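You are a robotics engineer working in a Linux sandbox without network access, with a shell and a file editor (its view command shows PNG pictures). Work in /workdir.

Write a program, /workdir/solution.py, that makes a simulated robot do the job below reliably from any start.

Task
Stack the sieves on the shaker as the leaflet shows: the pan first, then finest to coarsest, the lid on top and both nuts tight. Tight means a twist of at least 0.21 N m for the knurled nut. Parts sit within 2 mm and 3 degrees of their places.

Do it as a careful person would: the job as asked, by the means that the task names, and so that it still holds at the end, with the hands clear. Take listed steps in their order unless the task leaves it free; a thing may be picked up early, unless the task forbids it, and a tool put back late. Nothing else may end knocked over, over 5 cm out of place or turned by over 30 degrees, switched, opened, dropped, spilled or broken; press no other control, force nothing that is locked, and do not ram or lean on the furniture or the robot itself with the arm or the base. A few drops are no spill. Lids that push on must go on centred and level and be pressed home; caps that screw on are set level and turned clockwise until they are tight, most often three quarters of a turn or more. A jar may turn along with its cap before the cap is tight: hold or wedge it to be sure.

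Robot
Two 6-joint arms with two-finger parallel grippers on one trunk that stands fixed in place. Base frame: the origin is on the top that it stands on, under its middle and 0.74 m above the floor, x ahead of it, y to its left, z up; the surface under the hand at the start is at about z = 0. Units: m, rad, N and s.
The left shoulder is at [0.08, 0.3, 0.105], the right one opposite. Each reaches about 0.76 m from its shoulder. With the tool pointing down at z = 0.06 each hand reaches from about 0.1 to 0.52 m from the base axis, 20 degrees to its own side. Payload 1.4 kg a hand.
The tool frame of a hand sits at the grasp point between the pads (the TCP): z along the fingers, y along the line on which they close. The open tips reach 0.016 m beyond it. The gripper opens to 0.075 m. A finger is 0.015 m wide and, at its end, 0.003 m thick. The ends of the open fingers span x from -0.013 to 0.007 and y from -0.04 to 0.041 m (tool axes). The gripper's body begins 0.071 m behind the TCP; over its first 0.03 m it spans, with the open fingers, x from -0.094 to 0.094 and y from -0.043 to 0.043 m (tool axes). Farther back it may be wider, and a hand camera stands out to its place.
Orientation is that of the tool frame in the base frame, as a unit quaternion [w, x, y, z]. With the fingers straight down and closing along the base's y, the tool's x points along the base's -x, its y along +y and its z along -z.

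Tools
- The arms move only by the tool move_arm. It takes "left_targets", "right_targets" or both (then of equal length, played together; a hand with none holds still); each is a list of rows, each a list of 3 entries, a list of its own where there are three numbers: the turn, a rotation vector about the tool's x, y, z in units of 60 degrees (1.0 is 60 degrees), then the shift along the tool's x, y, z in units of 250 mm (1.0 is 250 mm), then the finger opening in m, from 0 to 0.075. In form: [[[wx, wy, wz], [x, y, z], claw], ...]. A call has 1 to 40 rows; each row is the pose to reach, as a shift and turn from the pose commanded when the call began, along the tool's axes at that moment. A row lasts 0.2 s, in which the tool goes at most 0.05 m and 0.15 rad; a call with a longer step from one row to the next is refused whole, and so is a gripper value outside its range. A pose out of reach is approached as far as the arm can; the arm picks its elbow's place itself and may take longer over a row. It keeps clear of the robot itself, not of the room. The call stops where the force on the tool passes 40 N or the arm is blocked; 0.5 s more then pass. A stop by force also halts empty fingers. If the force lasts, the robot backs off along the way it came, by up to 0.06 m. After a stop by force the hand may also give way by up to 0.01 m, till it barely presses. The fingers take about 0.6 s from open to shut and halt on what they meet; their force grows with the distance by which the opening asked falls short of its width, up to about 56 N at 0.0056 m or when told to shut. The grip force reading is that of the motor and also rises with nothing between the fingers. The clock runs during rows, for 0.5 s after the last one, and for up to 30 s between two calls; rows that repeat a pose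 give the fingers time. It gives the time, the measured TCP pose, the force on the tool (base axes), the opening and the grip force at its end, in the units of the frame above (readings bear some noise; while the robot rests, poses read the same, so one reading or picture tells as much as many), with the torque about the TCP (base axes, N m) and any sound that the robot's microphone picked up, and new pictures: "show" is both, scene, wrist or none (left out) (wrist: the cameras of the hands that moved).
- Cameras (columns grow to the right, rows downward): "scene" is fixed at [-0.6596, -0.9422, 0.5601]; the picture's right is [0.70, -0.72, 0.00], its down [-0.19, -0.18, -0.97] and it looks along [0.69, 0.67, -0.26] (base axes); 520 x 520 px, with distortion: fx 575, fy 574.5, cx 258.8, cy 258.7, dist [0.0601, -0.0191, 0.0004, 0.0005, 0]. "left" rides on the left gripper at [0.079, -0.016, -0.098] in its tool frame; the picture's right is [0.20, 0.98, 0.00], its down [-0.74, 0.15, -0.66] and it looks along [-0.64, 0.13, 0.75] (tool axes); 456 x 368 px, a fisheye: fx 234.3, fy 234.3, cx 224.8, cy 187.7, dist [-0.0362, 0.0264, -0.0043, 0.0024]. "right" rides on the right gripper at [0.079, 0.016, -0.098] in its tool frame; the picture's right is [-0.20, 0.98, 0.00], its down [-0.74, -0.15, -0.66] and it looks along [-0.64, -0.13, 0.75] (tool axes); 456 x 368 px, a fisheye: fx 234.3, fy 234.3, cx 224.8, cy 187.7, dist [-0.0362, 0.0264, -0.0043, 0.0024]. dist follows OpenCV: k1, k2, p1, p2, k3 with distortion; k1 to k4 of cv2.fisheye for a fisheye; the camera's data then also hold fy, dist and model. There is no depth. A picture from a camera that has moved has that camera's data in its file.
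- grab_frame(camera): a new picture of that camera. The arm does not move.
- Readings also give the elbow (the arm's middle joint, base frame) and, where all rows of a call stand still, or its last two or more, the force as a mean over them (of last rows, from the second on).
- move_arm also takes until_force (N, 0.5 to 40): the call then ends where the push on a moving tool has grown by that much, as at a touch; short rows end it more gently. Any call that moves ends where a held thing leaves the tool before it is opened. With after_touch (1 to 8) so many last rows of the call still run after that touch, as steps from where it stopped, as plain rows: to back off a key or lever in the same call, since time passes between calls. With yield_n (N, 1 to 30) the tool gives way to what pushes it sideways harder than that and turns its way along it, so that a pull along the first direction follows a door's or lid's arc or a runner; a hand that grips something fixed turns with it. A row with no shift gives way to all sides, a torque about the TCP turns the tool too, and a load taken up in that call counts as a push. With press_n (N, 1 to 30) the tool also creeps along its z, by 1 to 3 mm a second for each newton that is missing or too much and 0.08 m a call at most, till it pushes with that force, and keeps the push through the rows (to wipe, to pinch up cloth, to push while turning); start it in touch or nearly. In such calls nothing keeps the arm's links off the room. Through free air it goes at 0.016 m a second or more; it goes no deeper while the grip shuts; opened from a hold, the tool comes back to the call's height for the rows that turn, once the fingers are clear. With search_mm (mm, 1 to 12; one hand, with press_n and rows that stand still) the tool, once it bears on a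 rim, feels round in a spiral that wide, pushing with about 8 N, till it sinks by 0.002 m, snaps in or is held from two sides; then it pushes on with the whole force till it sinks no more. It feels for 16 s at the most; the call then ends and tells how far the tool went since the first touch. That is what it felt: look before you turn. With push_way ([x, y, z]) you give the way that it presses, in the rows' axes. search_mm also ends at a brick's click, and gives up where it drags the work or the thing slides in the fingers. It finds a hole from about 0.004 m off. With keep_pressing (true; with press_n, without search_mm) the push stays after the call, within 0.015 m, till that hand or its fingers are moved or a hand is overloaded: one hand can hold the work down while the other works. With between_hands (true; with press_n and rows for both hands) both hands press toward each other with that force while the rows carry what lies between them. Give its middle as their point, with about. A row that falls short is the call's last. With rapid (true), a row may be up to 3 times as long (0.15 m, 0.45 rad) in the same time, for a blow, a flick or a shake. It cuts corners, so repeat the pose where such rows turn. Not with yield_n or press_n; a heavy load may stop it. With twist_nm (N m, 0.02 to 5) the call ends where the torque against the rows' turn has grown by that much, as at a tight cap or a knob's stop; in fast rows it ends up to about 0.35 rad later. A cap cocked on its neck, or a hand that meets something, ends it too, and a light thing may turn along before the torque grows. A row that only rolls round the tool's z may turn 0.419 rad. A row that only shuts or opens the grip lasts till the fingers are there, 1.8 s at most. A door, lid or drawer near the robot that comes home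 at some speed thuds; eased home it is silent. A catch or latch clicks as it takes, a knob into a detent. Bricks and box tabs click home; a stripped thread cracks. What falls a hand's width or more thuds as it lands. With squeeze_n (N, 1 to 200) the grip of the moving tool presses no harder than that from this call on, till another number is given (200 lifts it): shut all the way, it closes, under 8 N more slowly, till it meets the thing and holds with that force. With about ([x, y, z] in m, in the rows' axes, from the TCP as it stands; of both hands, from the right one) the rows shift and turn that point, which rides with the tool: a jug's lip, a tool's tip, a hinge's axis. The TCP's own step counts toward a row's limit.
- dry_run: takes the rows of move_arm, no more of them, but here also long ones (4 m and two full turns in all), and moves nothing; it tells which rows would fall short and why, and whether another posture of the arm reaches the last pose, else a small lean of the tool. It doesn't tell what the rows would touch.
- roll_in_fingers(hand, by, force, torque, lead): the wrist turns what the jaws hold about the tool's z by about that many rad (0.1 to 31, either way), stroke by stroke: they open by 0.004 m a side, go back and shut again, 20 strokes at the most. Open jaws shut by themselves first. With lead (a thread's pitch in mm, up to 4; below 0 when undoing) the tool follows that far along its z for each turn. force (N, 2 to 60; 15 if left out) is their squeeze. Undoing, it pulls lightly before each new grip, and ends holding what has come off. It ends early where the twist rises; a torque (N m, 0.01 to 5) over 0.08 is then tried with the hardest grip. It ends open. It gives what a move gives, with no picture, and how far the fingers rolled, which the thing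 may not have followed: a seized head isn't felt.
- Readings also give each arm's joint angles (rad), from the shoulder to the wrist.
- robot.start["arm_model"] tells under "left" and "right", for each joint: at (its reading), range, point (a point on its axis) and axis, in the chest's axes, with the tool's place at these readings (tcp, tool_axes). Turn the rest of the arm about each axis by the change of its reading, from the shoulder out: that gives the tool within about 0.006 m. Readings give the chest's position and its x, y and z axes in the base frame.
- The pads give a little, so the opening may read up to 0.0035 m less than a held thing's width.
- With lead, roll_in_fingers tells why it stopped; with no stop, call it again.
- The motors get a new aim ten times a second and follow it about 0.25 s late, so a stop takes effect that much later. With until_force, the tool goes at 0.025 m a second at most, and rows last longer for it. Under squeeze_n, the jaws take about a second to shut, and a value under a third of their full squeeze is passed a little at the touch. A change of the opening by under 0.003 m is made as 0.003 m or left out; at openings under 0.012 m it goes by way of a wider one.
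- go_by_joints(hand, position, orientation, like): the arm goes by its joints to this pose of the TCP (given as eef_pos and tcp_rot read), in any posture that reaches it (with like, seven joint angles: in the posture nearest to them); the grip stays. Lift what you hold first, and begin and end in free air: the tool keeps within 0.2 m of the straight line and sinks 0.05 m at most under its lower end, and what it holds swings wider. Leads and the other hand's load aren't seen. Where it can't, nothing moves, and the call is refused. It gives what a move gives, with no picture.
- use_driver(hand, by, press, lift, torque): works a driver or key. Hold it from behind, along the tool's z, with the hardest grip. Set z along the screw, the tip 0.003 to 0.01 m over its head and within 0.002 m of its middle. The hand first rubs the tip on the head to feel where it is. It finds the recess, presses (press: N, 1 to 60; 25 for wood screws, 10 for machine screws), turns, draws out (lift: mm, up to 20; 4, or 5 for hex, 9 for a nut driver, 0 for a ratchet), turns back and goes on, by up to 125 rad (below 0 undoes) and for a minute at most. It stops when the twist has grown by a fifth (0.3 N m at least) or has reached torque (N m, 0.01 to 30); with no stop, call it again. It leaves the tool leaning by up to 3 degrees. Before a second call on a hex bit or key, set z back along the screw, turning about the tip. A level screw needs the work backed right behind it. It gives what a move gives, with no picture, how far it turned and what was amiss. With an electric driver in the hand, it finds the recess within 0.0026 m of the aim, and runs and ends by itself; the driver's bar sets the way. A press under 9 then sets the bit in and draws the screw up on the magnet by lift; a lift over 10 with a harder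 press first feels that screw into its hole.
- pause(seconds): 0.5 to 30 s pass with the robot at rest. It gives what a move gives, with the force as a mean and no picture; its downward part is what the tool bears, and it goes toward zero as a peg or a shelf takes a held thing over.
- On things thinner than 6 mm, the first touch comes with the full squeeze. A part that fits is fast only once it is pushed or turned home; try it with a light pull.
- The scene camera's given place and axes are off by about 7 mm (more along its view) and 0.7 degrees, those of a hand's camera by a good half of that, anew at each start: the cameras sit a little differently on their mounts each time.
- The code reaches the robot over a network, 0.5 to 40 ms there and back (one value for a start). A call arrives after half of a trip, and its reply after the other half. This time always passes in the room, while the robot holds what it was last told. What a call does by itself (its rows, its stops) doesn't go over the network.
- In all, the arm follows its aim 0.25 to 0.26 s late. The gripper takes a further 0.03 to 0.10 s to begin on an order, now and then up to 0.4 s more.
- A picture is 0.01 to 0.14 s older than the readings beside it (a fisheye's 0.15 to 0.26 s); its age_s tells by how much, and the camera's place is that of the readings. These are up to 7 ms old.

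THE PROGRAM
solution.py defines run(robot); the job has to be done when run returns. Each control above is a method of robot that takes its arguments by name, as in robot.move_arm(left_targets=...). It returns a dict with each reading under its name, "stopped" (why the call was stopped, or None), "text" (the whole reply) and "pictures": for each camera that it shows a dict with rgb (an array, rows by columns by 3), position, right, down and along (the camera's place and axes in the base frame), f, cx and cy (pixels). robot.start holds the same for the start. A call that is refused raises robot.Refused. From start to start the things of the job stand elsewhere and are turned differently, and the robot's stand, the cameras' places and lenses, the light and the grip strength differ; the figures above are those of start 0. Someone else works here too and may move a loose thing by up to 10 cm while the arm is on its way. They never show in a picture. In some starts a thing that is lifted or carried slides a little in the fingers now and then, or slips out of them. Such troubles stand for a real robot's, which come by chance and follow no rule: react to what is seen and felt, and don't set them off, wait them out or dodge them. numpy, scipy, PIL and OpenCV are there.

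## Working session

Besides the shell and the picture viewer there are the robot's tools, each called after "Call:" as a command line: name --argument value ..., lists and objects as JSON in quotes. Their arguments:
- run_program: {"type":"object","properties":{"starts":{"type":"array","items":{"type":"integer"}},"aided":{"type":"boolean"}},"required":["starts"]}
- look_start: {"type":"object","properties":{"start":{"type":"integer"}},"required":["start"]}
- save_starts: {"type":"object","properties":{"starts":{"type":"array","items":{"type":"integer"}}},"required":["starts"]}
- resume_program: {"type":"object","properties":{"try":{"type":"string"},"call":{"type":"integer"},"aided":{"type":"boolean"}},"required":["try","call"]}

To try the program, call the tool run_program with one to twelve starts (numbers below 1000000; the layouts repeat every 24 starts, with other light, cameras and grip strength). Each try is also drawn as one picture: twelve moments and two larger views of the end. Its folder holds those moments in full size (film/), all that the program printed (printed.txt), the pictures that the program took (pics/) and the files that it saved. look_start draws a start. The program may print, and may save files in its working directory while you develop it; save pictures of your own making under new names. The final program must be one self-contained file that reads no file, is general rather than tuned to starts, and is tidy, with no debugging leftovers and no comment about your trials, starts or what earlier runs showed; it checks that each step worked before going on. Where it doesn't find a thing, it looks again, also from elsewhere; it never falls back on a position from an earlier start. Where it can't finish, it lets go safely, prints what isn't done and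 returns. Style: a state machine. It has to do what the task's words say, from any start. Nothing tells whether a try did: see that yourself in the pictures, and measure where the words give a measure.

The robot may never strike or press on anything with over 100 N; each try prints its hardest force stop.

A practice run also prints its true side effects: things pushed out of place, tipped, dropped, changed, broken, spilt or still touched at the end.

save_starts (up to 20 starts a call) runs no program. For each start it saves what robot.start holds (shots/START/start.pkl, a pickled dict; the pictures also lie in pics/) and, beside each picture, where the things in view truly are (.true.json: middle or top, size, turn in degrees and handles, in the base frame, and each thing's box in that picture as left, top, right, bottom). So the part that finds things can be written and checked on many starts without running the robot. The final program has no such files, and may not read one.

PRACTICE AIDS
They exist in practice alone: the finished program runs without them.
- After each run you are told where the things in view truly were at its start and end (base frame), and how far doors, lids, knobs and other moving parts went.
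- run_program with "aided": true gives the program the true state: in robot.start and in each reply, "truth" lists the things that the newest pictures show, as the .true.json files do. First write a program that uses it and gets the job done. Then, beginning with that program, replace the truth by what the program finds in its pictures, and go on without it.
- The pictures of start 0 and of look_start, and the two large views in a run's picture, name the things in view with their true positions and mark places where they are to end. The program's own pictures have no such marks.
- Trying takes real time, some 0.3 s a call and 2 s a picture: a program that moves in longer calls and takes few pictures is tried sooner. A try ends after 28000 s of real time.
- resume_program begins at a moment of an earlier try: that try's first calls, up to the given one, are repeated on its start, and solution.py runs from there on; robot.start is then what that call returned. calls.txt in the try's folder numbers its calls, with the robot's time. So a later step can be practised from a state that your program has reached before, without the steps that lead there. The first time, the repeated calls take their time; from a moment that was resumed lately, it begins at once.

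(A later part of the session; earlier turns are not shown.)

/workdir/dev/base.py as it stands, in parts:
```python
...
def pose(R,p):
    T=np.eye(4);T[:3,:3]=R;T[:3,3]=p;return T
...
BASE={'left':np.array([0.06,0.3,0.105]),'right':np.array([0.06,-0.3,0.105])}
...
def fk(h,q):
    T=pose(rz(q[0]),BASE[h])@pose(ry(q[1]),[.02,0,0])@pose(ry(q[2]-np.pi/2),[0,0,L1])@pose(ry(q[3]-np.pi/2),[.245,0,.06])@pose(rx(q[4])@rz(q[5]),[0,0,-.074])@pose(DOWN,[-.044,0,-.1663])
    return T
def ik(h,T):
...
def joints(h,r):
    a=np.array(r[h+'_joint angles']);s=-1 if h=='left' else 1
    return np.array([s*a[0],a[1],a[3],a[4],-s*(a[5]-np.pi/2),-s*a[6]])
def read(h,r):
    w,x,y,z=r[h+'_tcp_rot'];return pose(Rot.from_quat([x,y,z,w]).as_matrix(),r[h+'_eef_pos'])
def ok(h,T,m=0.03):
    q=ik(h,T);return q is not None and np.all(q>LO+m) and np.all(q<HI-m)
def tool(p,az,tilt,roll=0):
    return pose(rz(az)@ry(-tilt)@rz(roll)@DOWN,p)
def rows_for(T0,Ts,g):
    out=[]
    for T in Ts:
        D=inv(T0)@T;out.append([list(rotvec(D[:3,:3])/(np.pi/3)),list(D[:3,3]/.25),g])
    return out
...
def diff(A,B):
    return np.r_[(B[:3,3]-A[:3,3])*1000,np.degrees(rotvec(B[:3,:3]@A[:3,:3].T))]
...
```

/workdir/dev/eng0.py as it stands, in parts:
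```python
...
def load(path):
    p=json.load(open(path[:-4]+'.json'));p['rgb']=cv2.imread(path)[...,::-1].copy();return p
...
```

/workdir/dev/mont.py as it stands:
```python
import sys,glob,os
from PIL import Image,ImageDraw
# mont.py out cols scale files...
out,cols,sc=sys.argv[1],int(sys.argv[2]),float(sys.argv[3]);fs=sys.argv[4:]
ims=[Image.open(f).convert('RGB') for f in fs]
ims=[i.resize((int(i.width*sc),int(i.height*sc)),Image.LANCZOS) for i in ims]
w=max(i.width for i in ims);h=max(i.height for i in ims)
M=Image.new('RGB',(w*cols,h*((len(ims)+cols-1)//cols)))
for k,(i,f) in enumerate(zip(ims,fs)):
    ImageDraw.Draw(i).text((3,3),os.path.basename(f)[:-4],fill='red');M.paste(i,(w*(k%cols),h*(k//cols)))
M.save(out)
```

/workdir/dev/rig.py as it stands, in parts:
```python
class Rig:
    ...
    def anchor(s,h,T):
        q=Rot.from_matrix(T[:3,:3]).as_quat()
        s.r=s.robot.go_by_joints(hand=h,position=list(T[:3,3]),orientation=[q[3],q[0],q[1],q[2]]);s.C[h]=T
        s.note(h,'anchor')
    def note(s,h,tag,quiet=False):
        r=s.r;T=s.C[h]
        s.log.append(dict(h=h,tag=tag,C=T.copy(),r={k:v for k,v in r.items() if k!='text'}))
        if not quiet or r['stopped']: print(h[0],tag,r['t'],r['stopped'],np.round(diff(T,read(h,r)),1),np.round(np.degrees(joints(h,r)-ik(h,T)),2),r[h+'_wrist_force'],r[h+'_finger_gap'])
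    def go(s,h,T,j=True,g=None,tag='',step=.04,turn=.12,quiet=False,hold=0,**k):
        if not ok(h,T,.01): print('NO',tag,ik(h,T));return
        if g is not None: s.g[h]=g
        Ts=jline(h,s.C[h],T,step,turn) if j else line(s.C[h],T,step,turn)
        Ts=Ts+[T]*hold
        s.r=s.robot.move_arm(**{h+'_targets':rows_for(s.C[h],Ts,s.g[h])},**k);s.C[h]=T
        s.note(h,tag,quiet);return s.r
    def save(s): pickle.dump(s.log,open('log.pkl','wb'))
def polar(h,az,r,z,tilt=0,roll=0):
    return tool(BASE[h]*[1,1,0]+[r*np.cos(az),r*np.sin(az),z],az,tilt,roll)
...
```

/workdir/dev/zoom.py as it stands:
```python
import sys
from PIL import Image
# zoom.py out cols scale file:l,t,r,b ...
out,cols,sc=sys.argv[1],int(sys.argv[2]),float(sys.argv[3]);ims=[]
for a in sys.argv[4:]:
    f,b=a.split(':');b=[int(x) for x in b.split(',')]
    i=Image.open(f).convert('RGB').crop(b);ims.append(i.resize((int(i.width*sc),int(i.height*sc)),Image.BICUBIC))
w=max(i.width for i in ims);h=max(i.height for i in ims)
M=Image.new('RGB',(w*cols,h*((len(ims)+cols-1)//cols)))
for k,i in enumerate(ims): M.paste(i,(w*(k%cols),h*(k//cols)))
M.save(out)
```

```bash
cd /workdir; cat > dev/rig2.py <<'E'
DB=np.radians([.45,.8,1.1,.9,.6,.55]);SG=np.array([1,1,-1,1,-1,1])
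def cmd(h,T):
    d={'left':[0,-.48,.75,-3,-.68,2.45],'right':[.6,-.3,.5,-2,.4,1.2]}[h]
    T=T.copy();T[:3,3]-={'left':[-.011,.0038,0],'right':[-.005,0,0]}[h];return fk(h,ik(h,T)-np.radians(d))
def shift(p): return pose(np.eye(3),p)
class Rig2(Rig):
    def play(s,h,qs,tag='',g=None,quiet=True,**k):
        if g is not None: s.g[h]=g
        Ts=[fk(h,q) for q in qs];s.r=s.robot.move_arm(**{h+'_targets':rows_for(s.C[h],Ts,s.g[h])},**k)
        s.C[h]=read(h,s.r) if s.r['stopped'] else Ts[-1];s.note(h,tag,quiet)
    def dither(s,h,T,n=10,a0=1.45,a1=.6,**k):
        qd=ik(h,T);s.play(h,[qd+DB*SG*(-1)**i*(a0+(a1-a0)*i/n) for i in range(n) for _ in (0,1)]+[qd]*2,'dither',**k)
    def slide(s,h,T0,T1,n=10,a=1.15,tail=6,**k):
        q0,q1=ik(h,T0),ik(h,T1);qs=[q0+(q1-q0)*(i+1)/n+DB*SG*(-1)**i*a for i in range(n)]+[q1+DB*SG*(-1)**(n+i)*(a+(.6-a)*(i+1)/tail) for i in range(tail)]
        s.play(h,[q for q in qs for _ in (0,1)]+[q1]*2,'slide',**k)
    def truth(s,name,near=None):
        L=[t for t in s.r.get('truth',[]) if name in t['name']]
        if near is not None: L.sort(key=lambda t:np.linalg.norm(np.array(t['centre'])-near))
        return L[0] if L else None
    def tell(s,h,name,near,tag=''):
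        t=s.truth(name,near);r=s.r
        print(tag,r['t'],t and (t['centre'],t['yaw'],t['tilt']),np.round(diff(s.C[h],read(h,r)),1),'F',r[h+'_wrist_force'],r[h+'_ft_torque'],r[h+'_finger_gap'],r[h+'_grasp_force'],r['stopped'],[l for l in r['text'].split('\n') if not l.startswith(('left','right','t:','chest','truth'))][:3])
        return t and np.array(t['centre'])
E
cat dev/base.py dev/rig.py dev/rig2.py > solution.py; cat >> solution.py <<'E'
def run(robot):
    g=Rig2(robot);h='left'
    g.anchor(h,polar(h,0,.25,.16));g.anchor('right',polar('right',-.5,.2,.16))
    G=lambda p,ps,t=.6:cmd(h,tool(p,ps,t)@shift([-.001,0,-.010]))
    n=np.array([.25,.032,.0115]);ps=-.9
    g.go(h,G([.2,.15,.15],ps),g=.05,quiet=True)
    g.go(h,G(n+[0,0,.05],ps),g=.05,quiet=True);g.go(h,G(n+[0,0,.02],ps),quiet=True);g.slide(h,g.C[h],G(n,ps),6,show='wrist');g.tell(h,'nut',n,'open')
    g.go(h,g.C[h],g=0.,hold=2,quiet=True,squeeze_n=30);g.tell(h,'nut',n,'shut')
    g.go(h,G(n+[0,0,.06],ps),quiet=True);g.dither(h,g.C[h],show='wrist');c=g.tell(h,'nut',n,'up');off=c-(n+[0,0,.06]);print(off)
    rod=np.array([.3677,.0799,.247]);ps=-.62
    g.go(h,G([.26,.1,.2],ps),quiet=True);g.go(h,G([.3,.12,.29],ps),quiet=True)
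    p=rod+[0,0,.0075+.006];aim=p-off;g.go(h,G(aim+[0,0,.02],ps),quiet=True);g.go(h,G(aim,ps),quiet=True)
    for i in range(2):
        g.dither(h,G(aim,ps),show='wrist');c=g.tell(h,'nut',p,'above');aim+=p-c
    for k in range(4):
        g.slide(h,G(aim,ps),G(aim-[0,0,.004],ps),4,tail=4,show='wrist' if k%2 else 'none');aim-=[0,0,.004];g.tell(h,'nut',p,'down')
    print(aim,ps)
    for k in range(3):
        g.go(h,G(aim,ps-.23*(k+1)),quiet=True,turn=.06,hold=2,show='wrist' if k==2 else 'none');g.tell(h,'nut',p,'turn')
    g.save()
E
```

```text
(no output)
```

Call:
run_program --starts '[0]' --aided true

```text
start 0: the program ran to its end; ended at 57 s after 22 calls; force stops 0; side effects: nest nut1 is still touched; picture: runs/011_start0/film.png
truly, at the start (base frame, m): sieve pan middle [0.405, -0.407, 0.017], turned 177.0 degrees; blue sieve middle [0.236, 0.183, 0.017], turned -61.0 degrees; green sieve middle [0.299, -0.246, 0.017], turned -84.0 degrees; yellow sieve middle [0.392, 0.381, 0.017], turned -91.0 degrees; red sieve middle [0.248, 0.393, 0.017], turned -2.0 degrees; black sieve middle [0.432, 0.231, 0.017], turned -131.0 degrees; clamp lid middle [0.486, -0.186, 0.019], turned 100.0 degrees; knurled nut middle [0.3, -0.147, 0.008], turned -75.0 degrees; knurled nut middle [0.25, 0.032, 0.008], turned -48.0 degrees; leaflet middle [0.67, 0.312, 0.133], turned -90.0 degrees
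truly, at the end (base frame, m): sieve pan middle [0.405, -0.407, 0.017], turned 177.0 degrees; blue sieve middle [0.236, 0.183, 0.017], turned -61.0 degrees; green sieve middle [0.299, -0.246, 0.017], turned -84.0 degrees; yellow sieve middle [0.392, 0.381, 0.017], turned -91.0 degrees; red sieve middle [0.248, 0.393, 0.017], turned -2.0 degrees; black sieve middle [0.432, 0.231, 0.017], turned -131.0 degrees; clamp lid middle [0.486, -0.186, 0.019], turned 100.0 degrees; knurled nut middle [0.3, -0.147, 0.008], turned -75.0 degrees; knurled nut middle [0.368, 0.08, 0.242], turned -68.0 degrees; leaflet middle [0.67, 0.312, 0.133], turned -90.0 degrees
l anchor 1.0 None [ 8.2 -4.3  4.9 -0.6 -2.1  0.2] [-0.52  0.2  -1.59 -0.59 -0.62  0.57] [-0.5, -0.8, 1.3] 0.0749
r anchor 2.0 None [ 5.4 -1.6  4.3 -0.7 -1.  -0.2] [ 0.23  0.18 -1.29 -0.07 -0.18 -0.4 ] [0.5, 0.4, 0.3] 0.0749
open 12.6 ([0.25, 0.032, 0.008], -48.0, 0) [-0.2  0.4  0.9 -0.1  0.   0.1] F [0.1, -0.4, 1.0] [0.01, 0.04, 0.01] 0.0502 0.1 None []
shut 14.9 ([0.252, 0.033, 0.008], -47.0, 0) [-0.1  0.5  0.8 -0.1  0.2  0. ] F [-0.2, -0.1, 0.3] [0.02, 0.03, 0.01] 0.0271 25.9 None []
up 20.8 ([0.251, 0.035, 0.064], -47.0, 1) [-1.4  1.7 -2.8  0.6  0.5  0. ] F [-0.5, 0.6, -1.9] [0.01, 0.0, -0.01] 0.0271 26.6 None []
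[ 0.001   0.003  -0.0075]
above 30.2 ([0.365, 0.078, 0.259], -30.0, 1) [-1.   1.4 -4.9  0.7  1.   0.1] F [-0.3, 0.8, -1.0] [0.01, 0.0, 0.0] 0.0271 25.2 None []
above 35.1 ([0.368, 0.078, 0.263], -31.0, 1) [-0.6  0.6 -2.8  0.5  0.6  0. ] F [-1.5, -0.1, -1.4] [0.01, 0.0, -0.02] 0.0271 25.5 None []
down 39.3 ([0.368, 0.081, 0.253], -31.0, 1) [-1.   0.8 -6.3  0.8  1.1 -0.1] F [0.6, -0.9, 0.2] [0.0, -0.01, 0.02] 0.0271 26.1 None []
down 43.4 ([0.368, 0.081, 0.249], -30.0, 1) [-1.3  0.4 -5.4  0.8  1.  -0.1] F [0.5, -0.9, 0.2] [-0.03, 0.02, 0.01] 0.0271 26.4 None []
down 47.6 ([0.368, 0.08, 0.247], -30.0, 1) [-0.5  0.3 -4.5  0.6  0.8  0. ] F [0.6, 0.2, 0.0] [0.02, -0.02, 0.02] 0.0271 25.9 None []
down 51.7 ([0.368, 0.08, 0.242], -30.0, 0) [-0.6  0.1 -5.   0.5  1.   0. ] F [1.4, 0.1, -1.1] [0.01, -0.02, 0.02] 0.0271 25.5 None []
[0.3691 0.0807 0.251 ] -0.62
turn 53.4 ([0.368, 0.08, 0.242], -42.0, 0) [-1.   0.  -5.   0.5  0.5  0.8] F [-1.5, 1.1, -4.6] [-0.03, 0.04, 0.06] 0.0271 25.3 None []
turn 55.1 ([0.368, 0.08, 0.242], -55.0, 0) [-1.3  0.  -4.9  0.8  0.5  0.9] F [-2.2, 0.5, -4.5] [-0.04, 0.08, 0.07] 0.0271 26.0 None []
turn 56.9 ([0.368, 0.08, 0.242], -68.0, 0) [-1.6  0.1 -4.9  0.8  0.2  0.6] F [-2.7, -0.8, -4.2] [-0.06, 0.03, 0.05] 0.0271 25.8 None []
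```

```bash
cd /workdir; ls runs/011_start0/pics/*.png; python dev/mont.py view/a.png 3 1.2 runs/011_start0/pics/0{0[1-9],[1-9]?}_left.png
```

```text
runs/011_start0/pics/000_left.png
runs/011_start0/pics/000_right.png
runs/011_start0/pics/000_scene.png
runs/011_start0/pics/007_left.png
runs/011_start0/pics/011_left.png
runs/011_start0/pics/017_left.png
runs/011_start0/pics/019_left.png
runs/011_start0/pics/022_left.png
runs/011_start0/pics/025_left.png
runs/011_start0/pics/029_left.png
```

View /workdir/view/a.png

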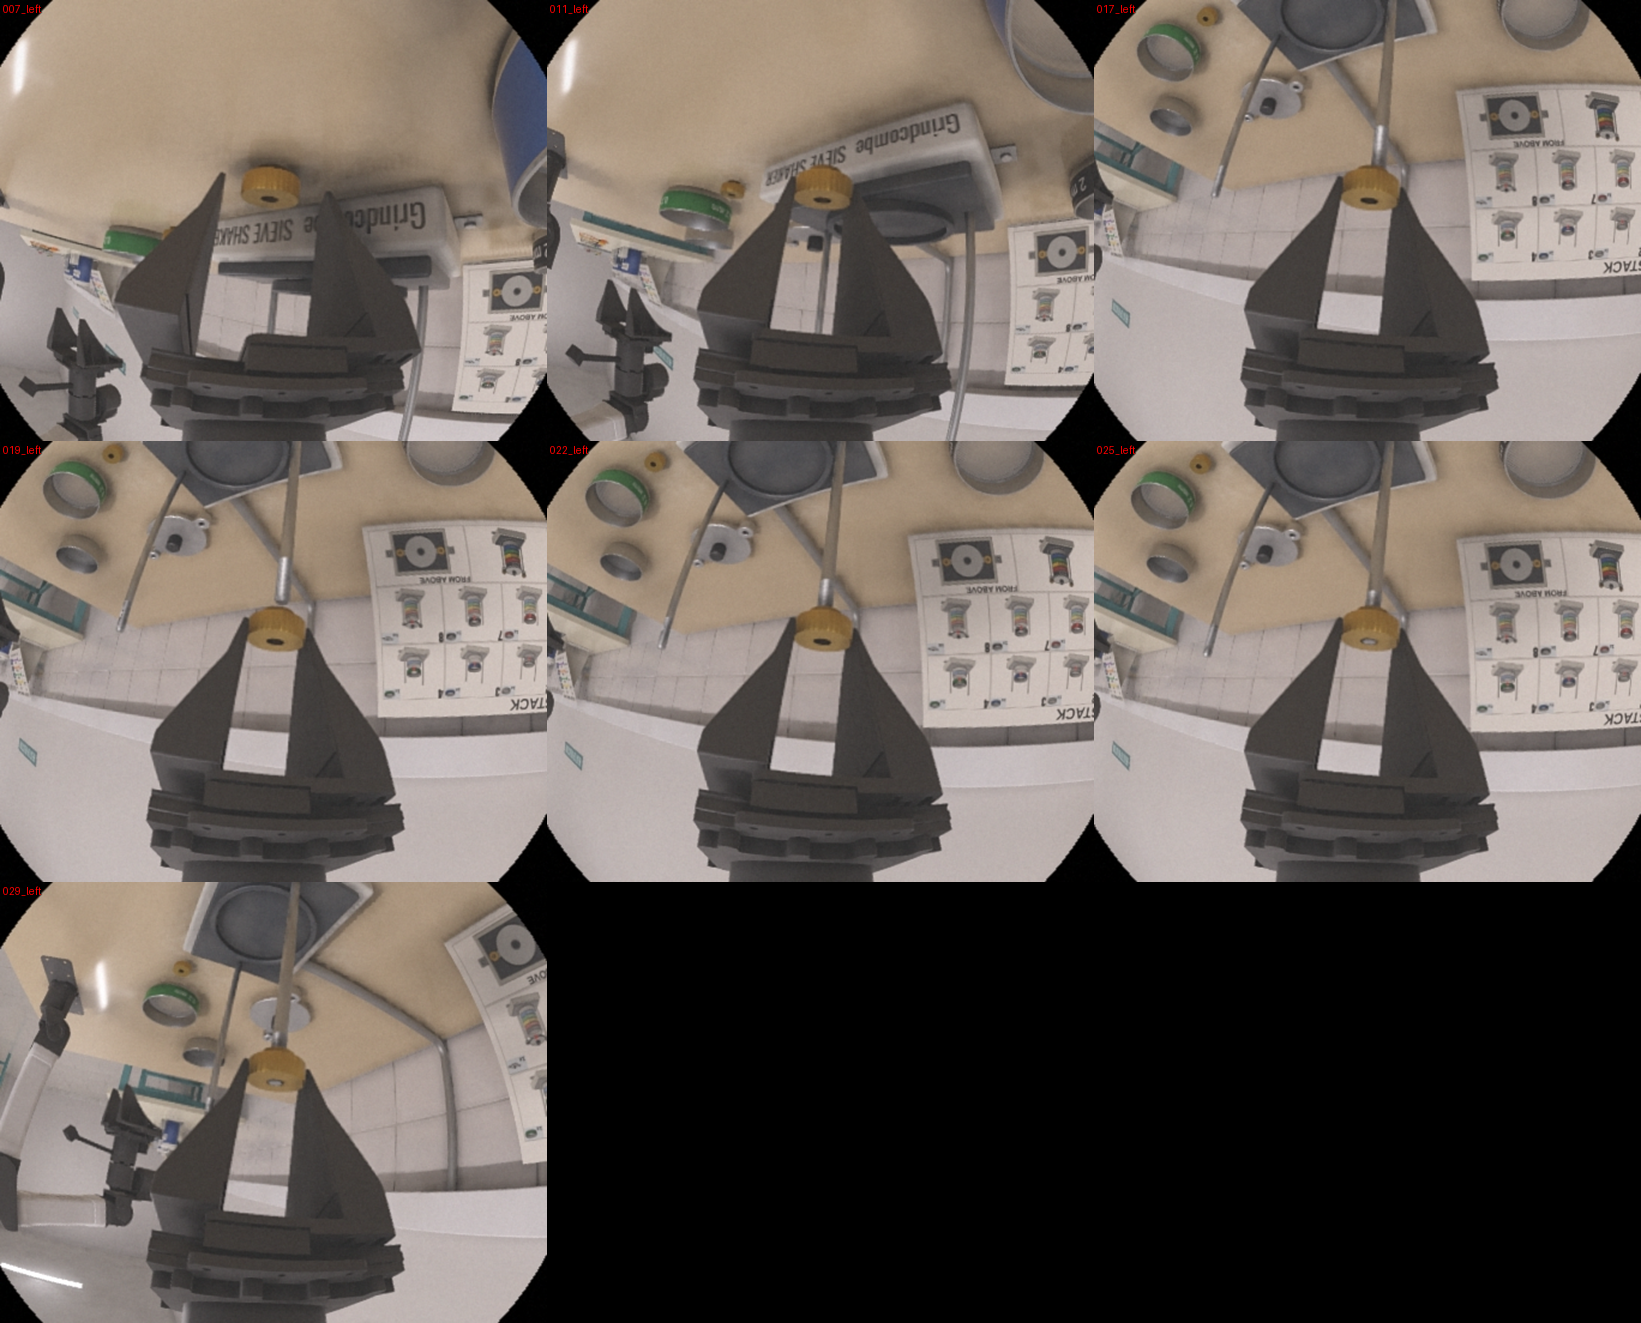

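```bash
cd /workdir; tail -3 runs/011_start0/calls.txt | cut -c1-200; cat dev/base.py dev/rig.py dev/rig2.py > solution.py; cat >> solution.py <<'E'
def run(robot):
    g=Rig2(robot);h='left'
    g.C[h]=pickle.load(open('/workdir/runs/011_start0/log.pkl','rb'))[-1]['C'];g.g[h]=0.
    G=lambda p,ps,t=.6:cmd(h,tool(p,ps,t)@shift([-.001,0,-.010]))
    aim=np.array([0.3691,0.0807,0.251]);p=aim;ps=-.62-.69
    g.go(h,G(aim-[0,0,.008],ps),quiet=True,hold=2);g.tell(h,'nut',p,'push')
    g.go(h,G(aim-[0,0,.016],ps),quiet=True,hold=2);g.tell(h,'nut',p,'push')
    g.go(h,G(aim+[0,0,.008],ps),quiet=True,hold=2);g.tell(h,'nut',p,'pull')
    g.go(h,G(aim+[0,0,.016],ps),quiet=True,hold=2);g.tell(h,'nut',p,'pull')
    g.go(h,G(aim-[0,0,.008],ps),quiet=True,hold=2);g.tell(h,'nut',p,'push')
    g.go(h,G(aim,ps),quiet=True,hold=2)
    arc=lambda a,b,n=12:[ik(h,G(aim,x)) for x in np.linspace(a,b,n+1)[1:]]
    for k in range(10):
        g.go(h,g.C[h],g=.045,quiet=True)
        g.play(h,arc(-1.31,.07));c=g.tell(h,'nut',p,'back');aim[2]=c[2]+.007
        g.go(h,G(aim,.07),g=0.,quiet=True,hold=3)
        g.play(h,arc(.07,-1.31),show='wrist' if k==9 else 'none');g.tell(h,'nut',p,'turn')
    g.save()
E
```

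```text
20 53.4 s move_arm
21 55.1 s move_arm
22 56.9 s move_arm
```

Call:
resume_program --try "011_start0" --call 22 --aided true

```text
start 0: the program ran to its end; ended at 151 s after 44 calls; force stops 0; side effects: nest nut1 is still touched; picture: runs/012_start0/film.png
truly, at the start (base frame, m): sieve pan middle [0.405, -0.407, 0.017], turned 177.0 degrees; blue sieve middle [0.236, 0.183, 0.017], turned -61.0 degrees; green sieve middle [0.299, -0.246, 0.017], turned -84.0 degrees; yellow sieve middle [0.392, 0.381, 0.017], turned -91.0 degrees; red sieve middle [0.248, 0.393, 0.017], turned -2.0 degrees; black sieve middle [0.432, 0.231, 0.017], turned -131.0 degrees; clamp lid middle [0.486, -0.186, 0.019], turned 100.0 degrees; knurled nut middle [0.3, -0.147, 0.008], turned -75.0 degrees; knurled nut middle [0.25, 0.032, 0.008], turned -48.0 degrees; leaflet middle [0.67, 0.312, 0.133], turned -90.0 degrees
truly, at the end (base frame, m): sieve pan middle [0.405, -0.407, 0.017], turned 177.0 degrees; blue sieve middle [0.236, 0.183, 0.017], turned -61.0 degrees; green sieve middle [0.299, -0.246, 0.017], turned -84.0 degrees; yellow sieve middle [0.392, 0.381, 0.017], turned -91.0 degrees; red sieve middle [0.248, 0.393, 0.017], turned -2.0 degrees; black sieve middle [0.432, 0.231, 0.017], turned -131.0 degrees; clamp lid middle [0.486, -0.186, 0.019], turned 100.0 degrees; knurled nut middle [0.3, -0.147, 0.008], turned -75.0 degrees; knurled nut middle [0.368, 0.08, 0.239], turned -119.0 degrees; leaflet middle [0.67, 0.312, 0.133], turned -90.0 degrees
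.6  2.3 -0.2 -0.3  2.8] F [-2.8, 1.5, 0.3] [0.01, 0.12, 0.03] 0.0264 27.3 None []
back 74.3 ([0.368, 0.08, 0.242], -146.0, 0) [ 1.6 -1.3  0.4 -0.9 -0.1 -2.6] F [-1.1, 1.3, -1.8] [-0.04, -0.01, 0.0] 0.0452 0.1 None []
turn 79.4 ([0.368, 0.08, 0.241], 138.0, 0) [-1.2 -1.  -0.2  0.1  0.1  2.6] F [-1.7, 1.0, 0.3] [0.0, 0.1, 0.01] 0.0271 27.5 None []
back 83.2 ([0.368, 0.08, 0.241], 137.0, 0) [ 0.8 -1.4  0.  -0.9 -0.1 -2.8] F [-1.1, 2.2, -1.6] [-0.05, -0.03, -0.01] 0.0449 0.1 None []
turn 88.3 ([0.368, 0.08, 0.241], 61.0, 0) [-1.4 -0.4  0.7  0.  -0.   2.7] F [-1.8, 0.7, -0.3] [-0.06, 0.05, 0.06] 0.0264 28.0 None []
back 92.1 ([0.368, 0.08, 0.241], 60.0, 0) [ 0.8 -0.9  1.1 -1.  -0.1 -2.6] F [-0.2, 1.8, -2.8] [-0.02, 0.02, -0.01] 0.0452 0.1 None []
turn 97.2 ([0.368, 0.08, 0.241], -16.0, 0) [-1.2 -0.8  1.  -0.2 -0.1  2.8] F [-2.9, 0.2, 0.9] [0.0, 0.09, 0.06] 0.0271 25.9 None []
back 101.1 ([0.368, 0.08, 0.241], -18.0, 0) [ 1.9 -1.5  0.9 -0.8  0.  -2.8] F [-0.4, 0.8, -3.1] [0.01, -0.01, 0.01] 0.0449 0.1 None []
turn 106.3 ([0.368, 0.08, 0.24], -92.0, 0) [-1.4 -0.8  0.3  0.1  0.1  1.3] F [-1.6, -0.3, -0.7] [-0.03, 0.12, 0.04] 0.0264 26.4 None []
back 110.2 ([0.368, 0.08, 0.24], -92.0, 0) [ 1.1 -2.3  0.4 -0.9 -0.2 -2.7] F [-0.5, 1.5, -2.2] [-0.01, -0.03, -0.03] 0.0455 0.2 None []
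turn 115.2 ([0.368, 0.08, 0.24], -169.0, 0) [-0.9 -1.2  1.2 -0.  -0.1  2.5] F [-2.1, 0.2, 0.2] [-0.04, 0.01, 0.04] 0.0267 26.5 None []
back 119.1 ([0.368, 0.08, 0.24], -170.0, 0) [ 1.3 -2.3  1.1 -0.8 -0.1 -2.7] F [-1.1, 1.6, -2.7] [0.01, -0.03, -0.02] 0.0449 0.0 None []
turn 124.2 ([0.368, 0.08, 0.24], 114.0, 0) [-1.1 -0.9  1.2 -0.   0.1  2.6] F [-1.9, -0.1, -0.4] [0.0, 0.1, 0.04] 0.0267 27.6 None []
back 128.1 ([0.368, 0.08, 0.24], 113.0, 0) [-0.   0.1  0.9 -0.7 -0.  -1.8] F [-1.4, 2.2, -2.5] [0.02, -0.01, 0.0] 0.0449 0.0 None []
turn 133.2 ([0.368, 0.08, 0.24], 35.0, 0) [-1.4 -0.5  0.7  0.3 -0.1  2.6] F [-2.9, 0.2, 0.0] [-0.01, 0.05, 0.05] 0.0264 26.9 None []
back 137.0 ([0.368, 0.08, 0.24], 34.0, 0) [ 1.5 -1.2  0.6 -0.8  0.  -2.7] F [-1.2, 1.2, -1.7] [0.0, 0.04, -0.02] 0.0455 0.1 None []
turn 142.1 ([0.368, 0.08, 0.239], -42.0, 0) [-1.  -1.2  0.4  0.1 -0.   2.6] F [-2.7, 0.1, 1.2] [0.0, 0.09, 0.05] 0.0271 27.5 None []
back 145.9 ([0.368, 0.08, 0.239], -43.0, 0) [ 1.6 -1.4  1.6 -0.9 -0.1 -2.6] F [-1.4, 1.7, -2.2] [-0.02, -0.01, 0.02] 0.0449 0.0 None []
turn 151.0 ([0.368, 0.08, 0.239], -119.0, 0) [-1.1 -1.1  1.5 -0.2  0.   2.6] F [-1.6, -0.4, -0.5] [-0.05, 0.15, 0.07] 0.0261 26.7 None []
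```

```bash
cd /workdir; head -8 runs/012_start0/printed.txt; python dev/zoom.py view/a.png 3 5 runs/011_start0/pics/019_left.png:180,70,280,190 runs/011_start0/pics/025_left.png:180,70,280,190 $(ls runs/012_start0/pics/*left.png|tail -1):180,70,280,190;  python dev/mont.py view/b.png 1 2 $(ls runs/012_start0/pics/*left.png|tail -1)
```

```text
push 58.0 ([0.368, 0.08, 0.242], -68.0, 0) [-2.  -0.1  2.5  0.4  0.   0.6] F [1.6, 0.3, 4.7] [0.01, 0.11, -0.02] 0.0271 25.9 None []
push 59.1 ([0.368, 0.08, 0.242], -68.0, 0) [-2.1 -0.1  9.8 -0.6 -0.7  0.7] F [1.2, 0.7, 6.7] [-0.03, 0.21, -0.02] 0.0271 25.7 None []
NO  [-0.4917  0.3364  0.8717  1.5437 -0.413  -0.7653]
pull 59.1 ([0.368, 0.08, 0.242], -68.0, 0) [-2.1 -0.1  9.8 -0.6 -0.7  0.7] F [1.2, 0.7, 6.7] [-0.03, 0.21, -0.02] 0.0271 25.7 None []
NO  [-0.4917  0.3677  0.7878  1.5964 -0.413  -0.7653]
pull 59.1 ([0.368, 0.08, 0.242], -68.0, 0) [-2.1 -0.1  9.8 -0.6 -0.7  0.7] F [1.2, 0.7, 6.7] [-0.03, 0.21, -0.02] 0.0271 25.7 None []
push 60.3 ([0.368, 0.08, 0.242], -68.0, 0) [-1.9 -0.1  2.3 -0.4 -0.4  0.5] F [-2.5, -0.2, -2.8] [-0.01, -0.09, 0.02] 0.0271 26.1 None []
back 66.2 ([0.368, 0.08, 0.242], -68.0, 0) [ 0.7 -1.9  1.  -1.  -0.2 -2.8] F [-1.7, 1.4, -2.0] [-0.02, -0.01, -0.03] 0.0446 0.1 None []
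```

View /workdir/view/a.png

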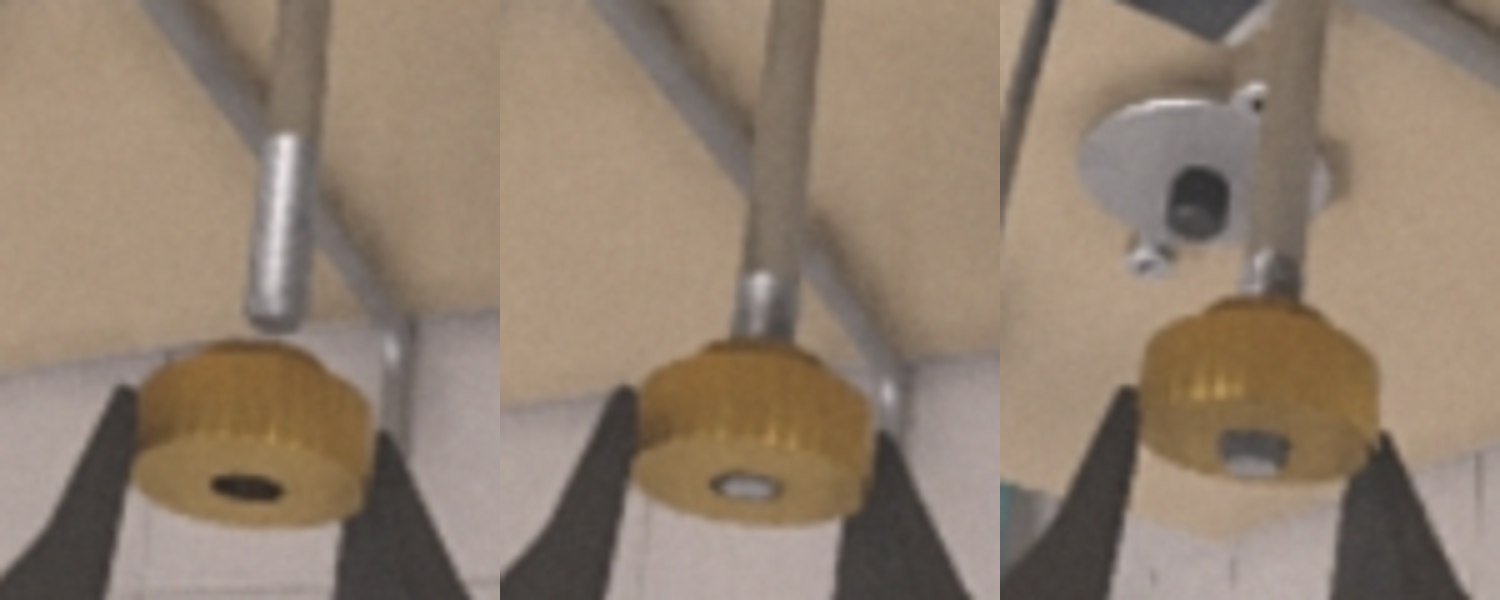

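```bash
cd /workdir
cat dev/base.py dev/rig.py dev/rig2.py > solution.py; cat >> solution.py <<'E'
def run(robot):
    g=Rig2(robot);rng=np.random.default_rng(1);out=[]
    g.anchor('left',polar('left',0.1,.25,.16));g.anchor('right',polar('right',0,.25,.16))
    for h,s in (('left',1),('right',-1)):
        g.go(h,polar(h,s*1.,.25,.16),quiet=True)
        for k in range(8):
            while True:
                az=s*rng.uniform(.95,1.2);r=rng.uniform(.17,.5);z=rng.uniform(.11,.28)
                T=tool(BASE[h]*[1,1,0]+[r*np.cos(az),r*np.sin(az),z],az+rng.uniform(-.7,.7),.6)
                if ok(h,T,.1): break
            g.go(h,T,quiet=True);q=ik(h,T);d=np.radians(3)*SG
            g.play(h,[q-d])
            for sg in (1,-1):
                g.play(h,[q+sg*d*x for x in (-.5,0,.5,1)]);out.append((h,sg*SG,q+sg*d,joints(h,g.r),g.r[h+'_wrist_force']))
    pickle.dump(out,open('fr.pkl','wb'))
E
```

```text
(no output)
```

Call:
run_program --starts '[0,5,9]' --aided true

```text
start 0: the program ran to its end; ended at 92 s after 68 calls; force stops 1, the hardest at 40 N; side effects: none; picture: runs/013_start0/film.png
truly, at the start (base frame, m): sieve pan middle [0.405, -0.407, 0.017], turned 177.0 degrees; blue sieve middle [0.236, 0.183, 0.017], turned -61.0 degrees; green sieve middle [0.299, -0.246, 0.017], turned -84.0 degrees; yellow sieve middle [0.392, 0.381, 0.017], turned -91.0 degrees; red sieve middle [0.248, 0.393, 0.017], turned -2.0 degrees; black sieve middle [0.432, 0.231, 0.017], turned -131.0 degrees; clamp lid middle [0.486, -0.186, 0.019], turned 100.0 degrees; knurled nut middle [0.3, -0.147, 0.008], turned -75.0 degrees; knurled nut middle [0.25, 0.032, 0.008], turned -48.0 degrees; leaflet middle [0.67, 0.312, 0.133], turned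 -90.0 degrees
truly, at the end (base frame, m): sieve pan middle [0.405, -0.407, 0.017], turned 177.0 degrees; blue sieve middle [0.236, 0.183, 0.017], turned -61.0 degrees; green sieve middle [0.299, -0.246, 0.017], turned -84.0 degrees; yellow sieve middle [0.392, 0.381, 0.017], turned -91.0 degrees; red sieve middle [0.248, 0.393, 0.017], turned -2.0 degrees; black sieve middle [0.432, 0.231, 0.017], turned -131.0 degrees; clamp lid middle [0.486, -0.186, 0.019], turned 100.0 degrees; knurled nut middle [0.25, 0.032, 0.008], turned -48.0 degrees
l anchor 1.0 None [ 8.  -2.6  4.5 -0.2 -2.3  0.4] [-0.34 -0.08 -1.19 -0.94 -0.39  0.69] [-0.6, -0.7, 1.2] 0.0749
r anchor 1.9 None [ 6.8  3.1  5.1  0.5 -1.5 -0.3] [ 0.29  0.32 -1.71 -0.13  0.39 -0.57] [0.2, 1.0, 1.4] 0.0749
l  43.9 stopped in row 4 (left hand): the force on the tool passed its limit at 40 N (the readings are from after the stop); the commanded pose is now the measured one [-54.1 -59.8  26.3  -9.5   6.4   8.2] [ 1.55 -6.95  1.57 15.13  3.72  5.92] [1.7, 0.1, 1.9] 0.0749

start 5: the program ran to its end; ended at 90 s after 68 calls; force stops 1, the hardest at 40 N; side effects: none; picture: runs/013_start5/film.png
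truly, at the start (base frame, m): sieve pan middle [0.247, -0.349, 0.017], turned -81.0 degrees; blue sieve middle [0.191, 0.138, 0.017], turned 35.0 degrees; green sieve middle [0.188, -0.073, 0.017], turned -102.0 degrees; yellow sieve middle [0.524, 0.025, 0.017], turned 153.0 degrees; red sieve middle [0.29, 0.336, 0.017], turned -96.0 degrees; black sieve middle [0.463, 0.182, 0.017], turned 116.0 degrees; clamp lid middle [0.513, -0.294, 0.019], turned -98.0 degrees; knurled nut middle [0.442, 0.349, 0.008], turned 159.0 degrees; knurled nut middle [0.329, -0.17, 0.008], turned -142.0 degrees; leaflet middle [0.658, 0.359, 0.133], turned -89.0 degrees
truly, at the end (base frame, m): sieve pan middle [0.247, -0.349, 0.017], turned -81.0 degrees; blue sieve middle [0.191, 0.138, 0.017], turned 35.0 degrees; green sieve middle [0.188, -0.073, 0.017], turned -102.0 degrees; yellow sieve middle [0.524, 0.025, 0.017], turned 153.0 degrees; red sieve middle [0.29, 0.336, 0.017], turned -96.0 degrees; black sieve middle [0.463, 0.182, 0.017], turned 116.0 degrees; clamp lid middle [0.513, -0.294, 0.019], turned -98.0 degrees; knurled nut middle [0.442, 0.349, 0.008], turned 159.0 degrees; knurled nut middle [0.329, -0.17, 0.008], turned -142.0 degrees
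l anchor 1.0 None [ 7.9 -2.6  5.1 -0.2 -2.1  0.1] [-0.34  0.03 -1.48 -0.54 -0.39  0.52] [-0.5, 0.0, 1.3] 0.075
r anchor 1.9 None [ 5.3  3.4  4.5  0.5 -1.  -0.3] [ 0.29  0.32 -1.59  0.09  0.5  -0.69] [-0.3, 0.3, 2.2] 0.075
l  42.9 stopped in row 4 (left hand): the force on the tool passed its limit at 40 N (the readings are from after the stop); the commanded pose is now the measured one [-81.7 -60.5  22.3  -8.4   7.4  14.3] [  4.01 -13.66  12.68   9.51   6.82   8.5 ] [0.7, 1.1, 1.9] 0.0749

start 9: the program ran to its end; ended at 90 s after 68 calls; force stops 1, the hardest at 40 N; side effects: none; picture: runs/013_start9/film.png
truly, at the start (base frame, m): sieve pan middle [0.233, -0.352, 0.017], turned -55.0 degrees; blue sieve middle [0.227, 0.141, 0.017], turned 74.0 degrees; green sieve middle [0.21, -0.158, 0.017], turned -156.0 degrees; yellow sieve middle [0.443, 0.442, 0.017], turned -29.0 degrees; red sieve middle [0.246, 0.336, 0.017], turned 92.0 degrees; black sieve middle [0.447, 0.204, 0.017], turned -103.0 degrees; clamp lid middle [0.512, -0.18, 0.019], turned 74.0 degrees; knurled nut middle [0.222, 0.017, 0.008], turned 118.0 degrees; leaflet middle [0.662, 0.34, 0.133], turned -92.0 degrees
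truly, at the end (base frame, m): sieve pan middle [0.233, -0.352, 0.017], turned -55.0 degrees; blue sieve middle [0.227, 0.141, 0.017], turned 74.0 degrees; green sieve middle [0.21, -0.158, 0.017], turned -156.0 degrees; yellow sieve middle [0.443, 0.442, 0.017], turned -29.0 degrees; red sieve middle [0.246, 0.336, 0.017], turned 92.0 degrees; black sieve middle [0.447, 0.204, 0.017], turned -103.0 degrees; clamp lid middle [0.512, -0.18, 0.019], turned 74.0 degrees; knurled nut middle [0.222, 0.017, 0.008], turned 118.0 degrees
l anchor 1.0 None [ 7.4 -2.2  4.  -0.2 -1.5  0.1] [-0.4   0.32 -1.48 -0.31 -0.22  0.57] [-0.7, -0.3, 1.9] 0.075
r anchor 1.9 None [ 5.9  4.   4.1  0.7 -1.  -0.2] [ 0.4   0.49 -1.71  0.21  0.62 -0.52] [0.1, 0.4, 1.7] 0.075
l  42.9 stopped in row 4 (left hand): the force on the tool passed its limit at 40 N (the readings are from after the stop); the commanded pose is now the measured one [-45.1 -44.5  19.6  -6.    4.8   7.2] [ 1.32 -7.75  5.29  8.82  3.72  4.89] [1.6, 2.2, 2.1] 0.075
```

```bash
cd /workdir/dev; cat > t13.py <<'E'
from base import *
D=[pickle.load(open(f'../runs/013_start{s}/fr.pkl','rb')) for s in (0,5,9)]
for d in D:
  print([np.round(fk(h,q)[:3,3],3).tolist() for h,sg,c,q,F in d[12:16]])
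for k in range(0,32,2):
  h,sg,c,q,F=D[0][k];s=''
  for d in D[:2]:
    a=np.degrees(d[k][3]-d[k][2]);b=np.degrees(d[k+1][3]-d[k+1][2]);s+=f' db{np.round((b-a)/2*sg,1)} c{np.round((a+b)/2,1)[1:5]}'
  print(h[0],np.round(c[1:],1),s)
E
python t13.py
```

```text
[[0.221, 0.662, 0.21], [0.219, 0.67, 0.202], [0.267, 0.646, 0.223], [0.282, 0.645, 0.224]]
[[0.221, 0.66, 0.21], [0.217, 0.666, 0.202], [0.239, 0.646, 0.218], [0.258, 0.646, 0.22]]
[[0.212, 0.674, 0.209], [0.221, 0.674, 0.203], [0.279, 0.662, 0.22], [0.292, 0.66, 0.219]]
l [0.6 1.1 1.  0.3 0.7]  db[ 1.9  2.1  0.7  0.2 -0.5  2.5] c[-2.3  0.8  9.7 -2.4] db[ 2.   2.1  0.6  0.2 -0.3  2.6] c[-2.3  0.7  9.2 -2.3]
l [-0.1  1.5  1.2 -0.1 -0.1]  db[0.6 0.9 1.4 1.7 1.1 1.1] c[0.3 0.  0.1 0. ] db[0.4 0.7 1.1 1.3 1.1 1. ] c[0.1 0.1 0.1 0.1]
l [-0.6  1.8  1.4 -0.   0.1]  db[0.5 0.4 1.2 1.7 1.  1. ] c[ 0.1  0.  -0.  -0. ] db[0.7 0.5 1.2 1.5 1.3 0.9] c[-0.1  0.2  0.1  0.2]
l [ 0.3  1.4  0.9 -0.1 -0. ]  db[1.2 1.6 0.7 0.9 0.7 1.2] c[-0.5  0.   0.3 -0.6] db[1.1 1.7 0.8 0.7 0.8 1.1] c[-0.7 -0.   0.6 -0.4]
l [-0.2  2.   0.9 -0.3 -0.3]  db[0.5 0.9 1.4 1.7 1.  1. ] c[-0.   0.3 -0.   0.1] db[0.4 0.9 1.2 1.3 1.3 1.1] c[-0.   0.2  0.2  0.1]
l [-0.2  1.8  1.2  0.4  0.8]  db[0.5 0.7 1.1 1.5 1.1 1.1] c[ 0.1  0.2  0.  -0.1] db[0.5 0.7 1.1 1.3 1.2 1.1] c[ 0.1  0.2 -0.  -0.2]
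l [ 0.2  1.3  1.1 -0.3 -0.3]  db[ 1.5  1.9  0.5 -0.  -0.9  1.7] c[-0.6 -0.5  2.5 -2.1] db[ 1.8  1.9  0.7  0.4 -0.6  1.9] c[-1.  -0.3  3.1 -2. ]
l [ 0.7  0.7  1.3 -0.4 -0.5]  db[ 0.7  3.3  3.7  2.6 -0.2  2. ] c[-7.3  2.2 15.5  3.9] db[ 0.2  3.3  3.8  2.5 -0.4  2. ] c[-14.3  13.9   9.1   6.6]
r [0.4 1.1 1.2 0.3 0.6]  db[0.3 0.8 0.7 1.  1.1 0.9] c[-0.1  1.  -0.1 -0.1] db[0.3 1.1 1.1 1.2 1.2 1.1] c[-0.1  1.  -0.3 -0. ]
r [ 0.   1.6  1.1 -0.4 -0.6]  db[0.5 0.9 0.9 1.3 1.3 0.9] c[0.1 0.3 0.3 0.2] db[0.6 1.1 1.2 1.3 1.3 1. ] c[0.1 0.2 0.5 0.3]
r [ 0.4  1.   1.2 -0.3 -0.3]  db[0.4 1.1 1.3 1.5 1.1 0.9] c[-0.3  1.  -0.1  0.1] db[0.3 1.2 1.1 1.2 1.1 1. ] c[0.  0.6 0.2 0.3]
r [-0.   1.6  1.   0.2  0.4]  db[0.4 0.8 1.1 1.4 1.1 1. ] c[-0.2  0.9 -0.2 -0.1] db[0.5 0.9 1.1 1.4 1.1 1.1] c[-0.2  0.6  0.2  0. ]
r [0.4 1.  1.2 0.2 0.4]  db[0.3 1.1 1.1 1.2 1.2 0.9] c[-0.3  1.2 -0.3  0.1] db[0.3 1.1 0.9 1.3 1.3 0.9] c[-0.1  0.7 -0.1  0.1]
r [ 0.4  1.4  0.9 -0.4 -0.5]  db[0.3 1.  1.  1.2 1.  1. ] c[0.  0.6 0.1 0.5] db[0.5 1.  0.8 1.1 1.3 1.1] c[-0.   0.5  0.2  0.2]
r [ 0.6  0.6  1.4 -0.1  0. ]  db[0.4 1.7 2.  1.9 1.1 0.9] c[-0.6  2.1 -0.7  0.1] db[0.5 1.  0.8 1.2 1.  0.7] c[-0.3  1.4 -0.4  0.2]
r [-0.6  1.9  1.4  0.2  0.4]  db[0.7 0.5 1.3 1.5 1.2 0.8] c[-0.2  0.4  0.  -0.3] db[0.5 0.3 0.9 1.3 1.2 1.1] c[ 0.1  0.1  0.3 -0.3]
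```

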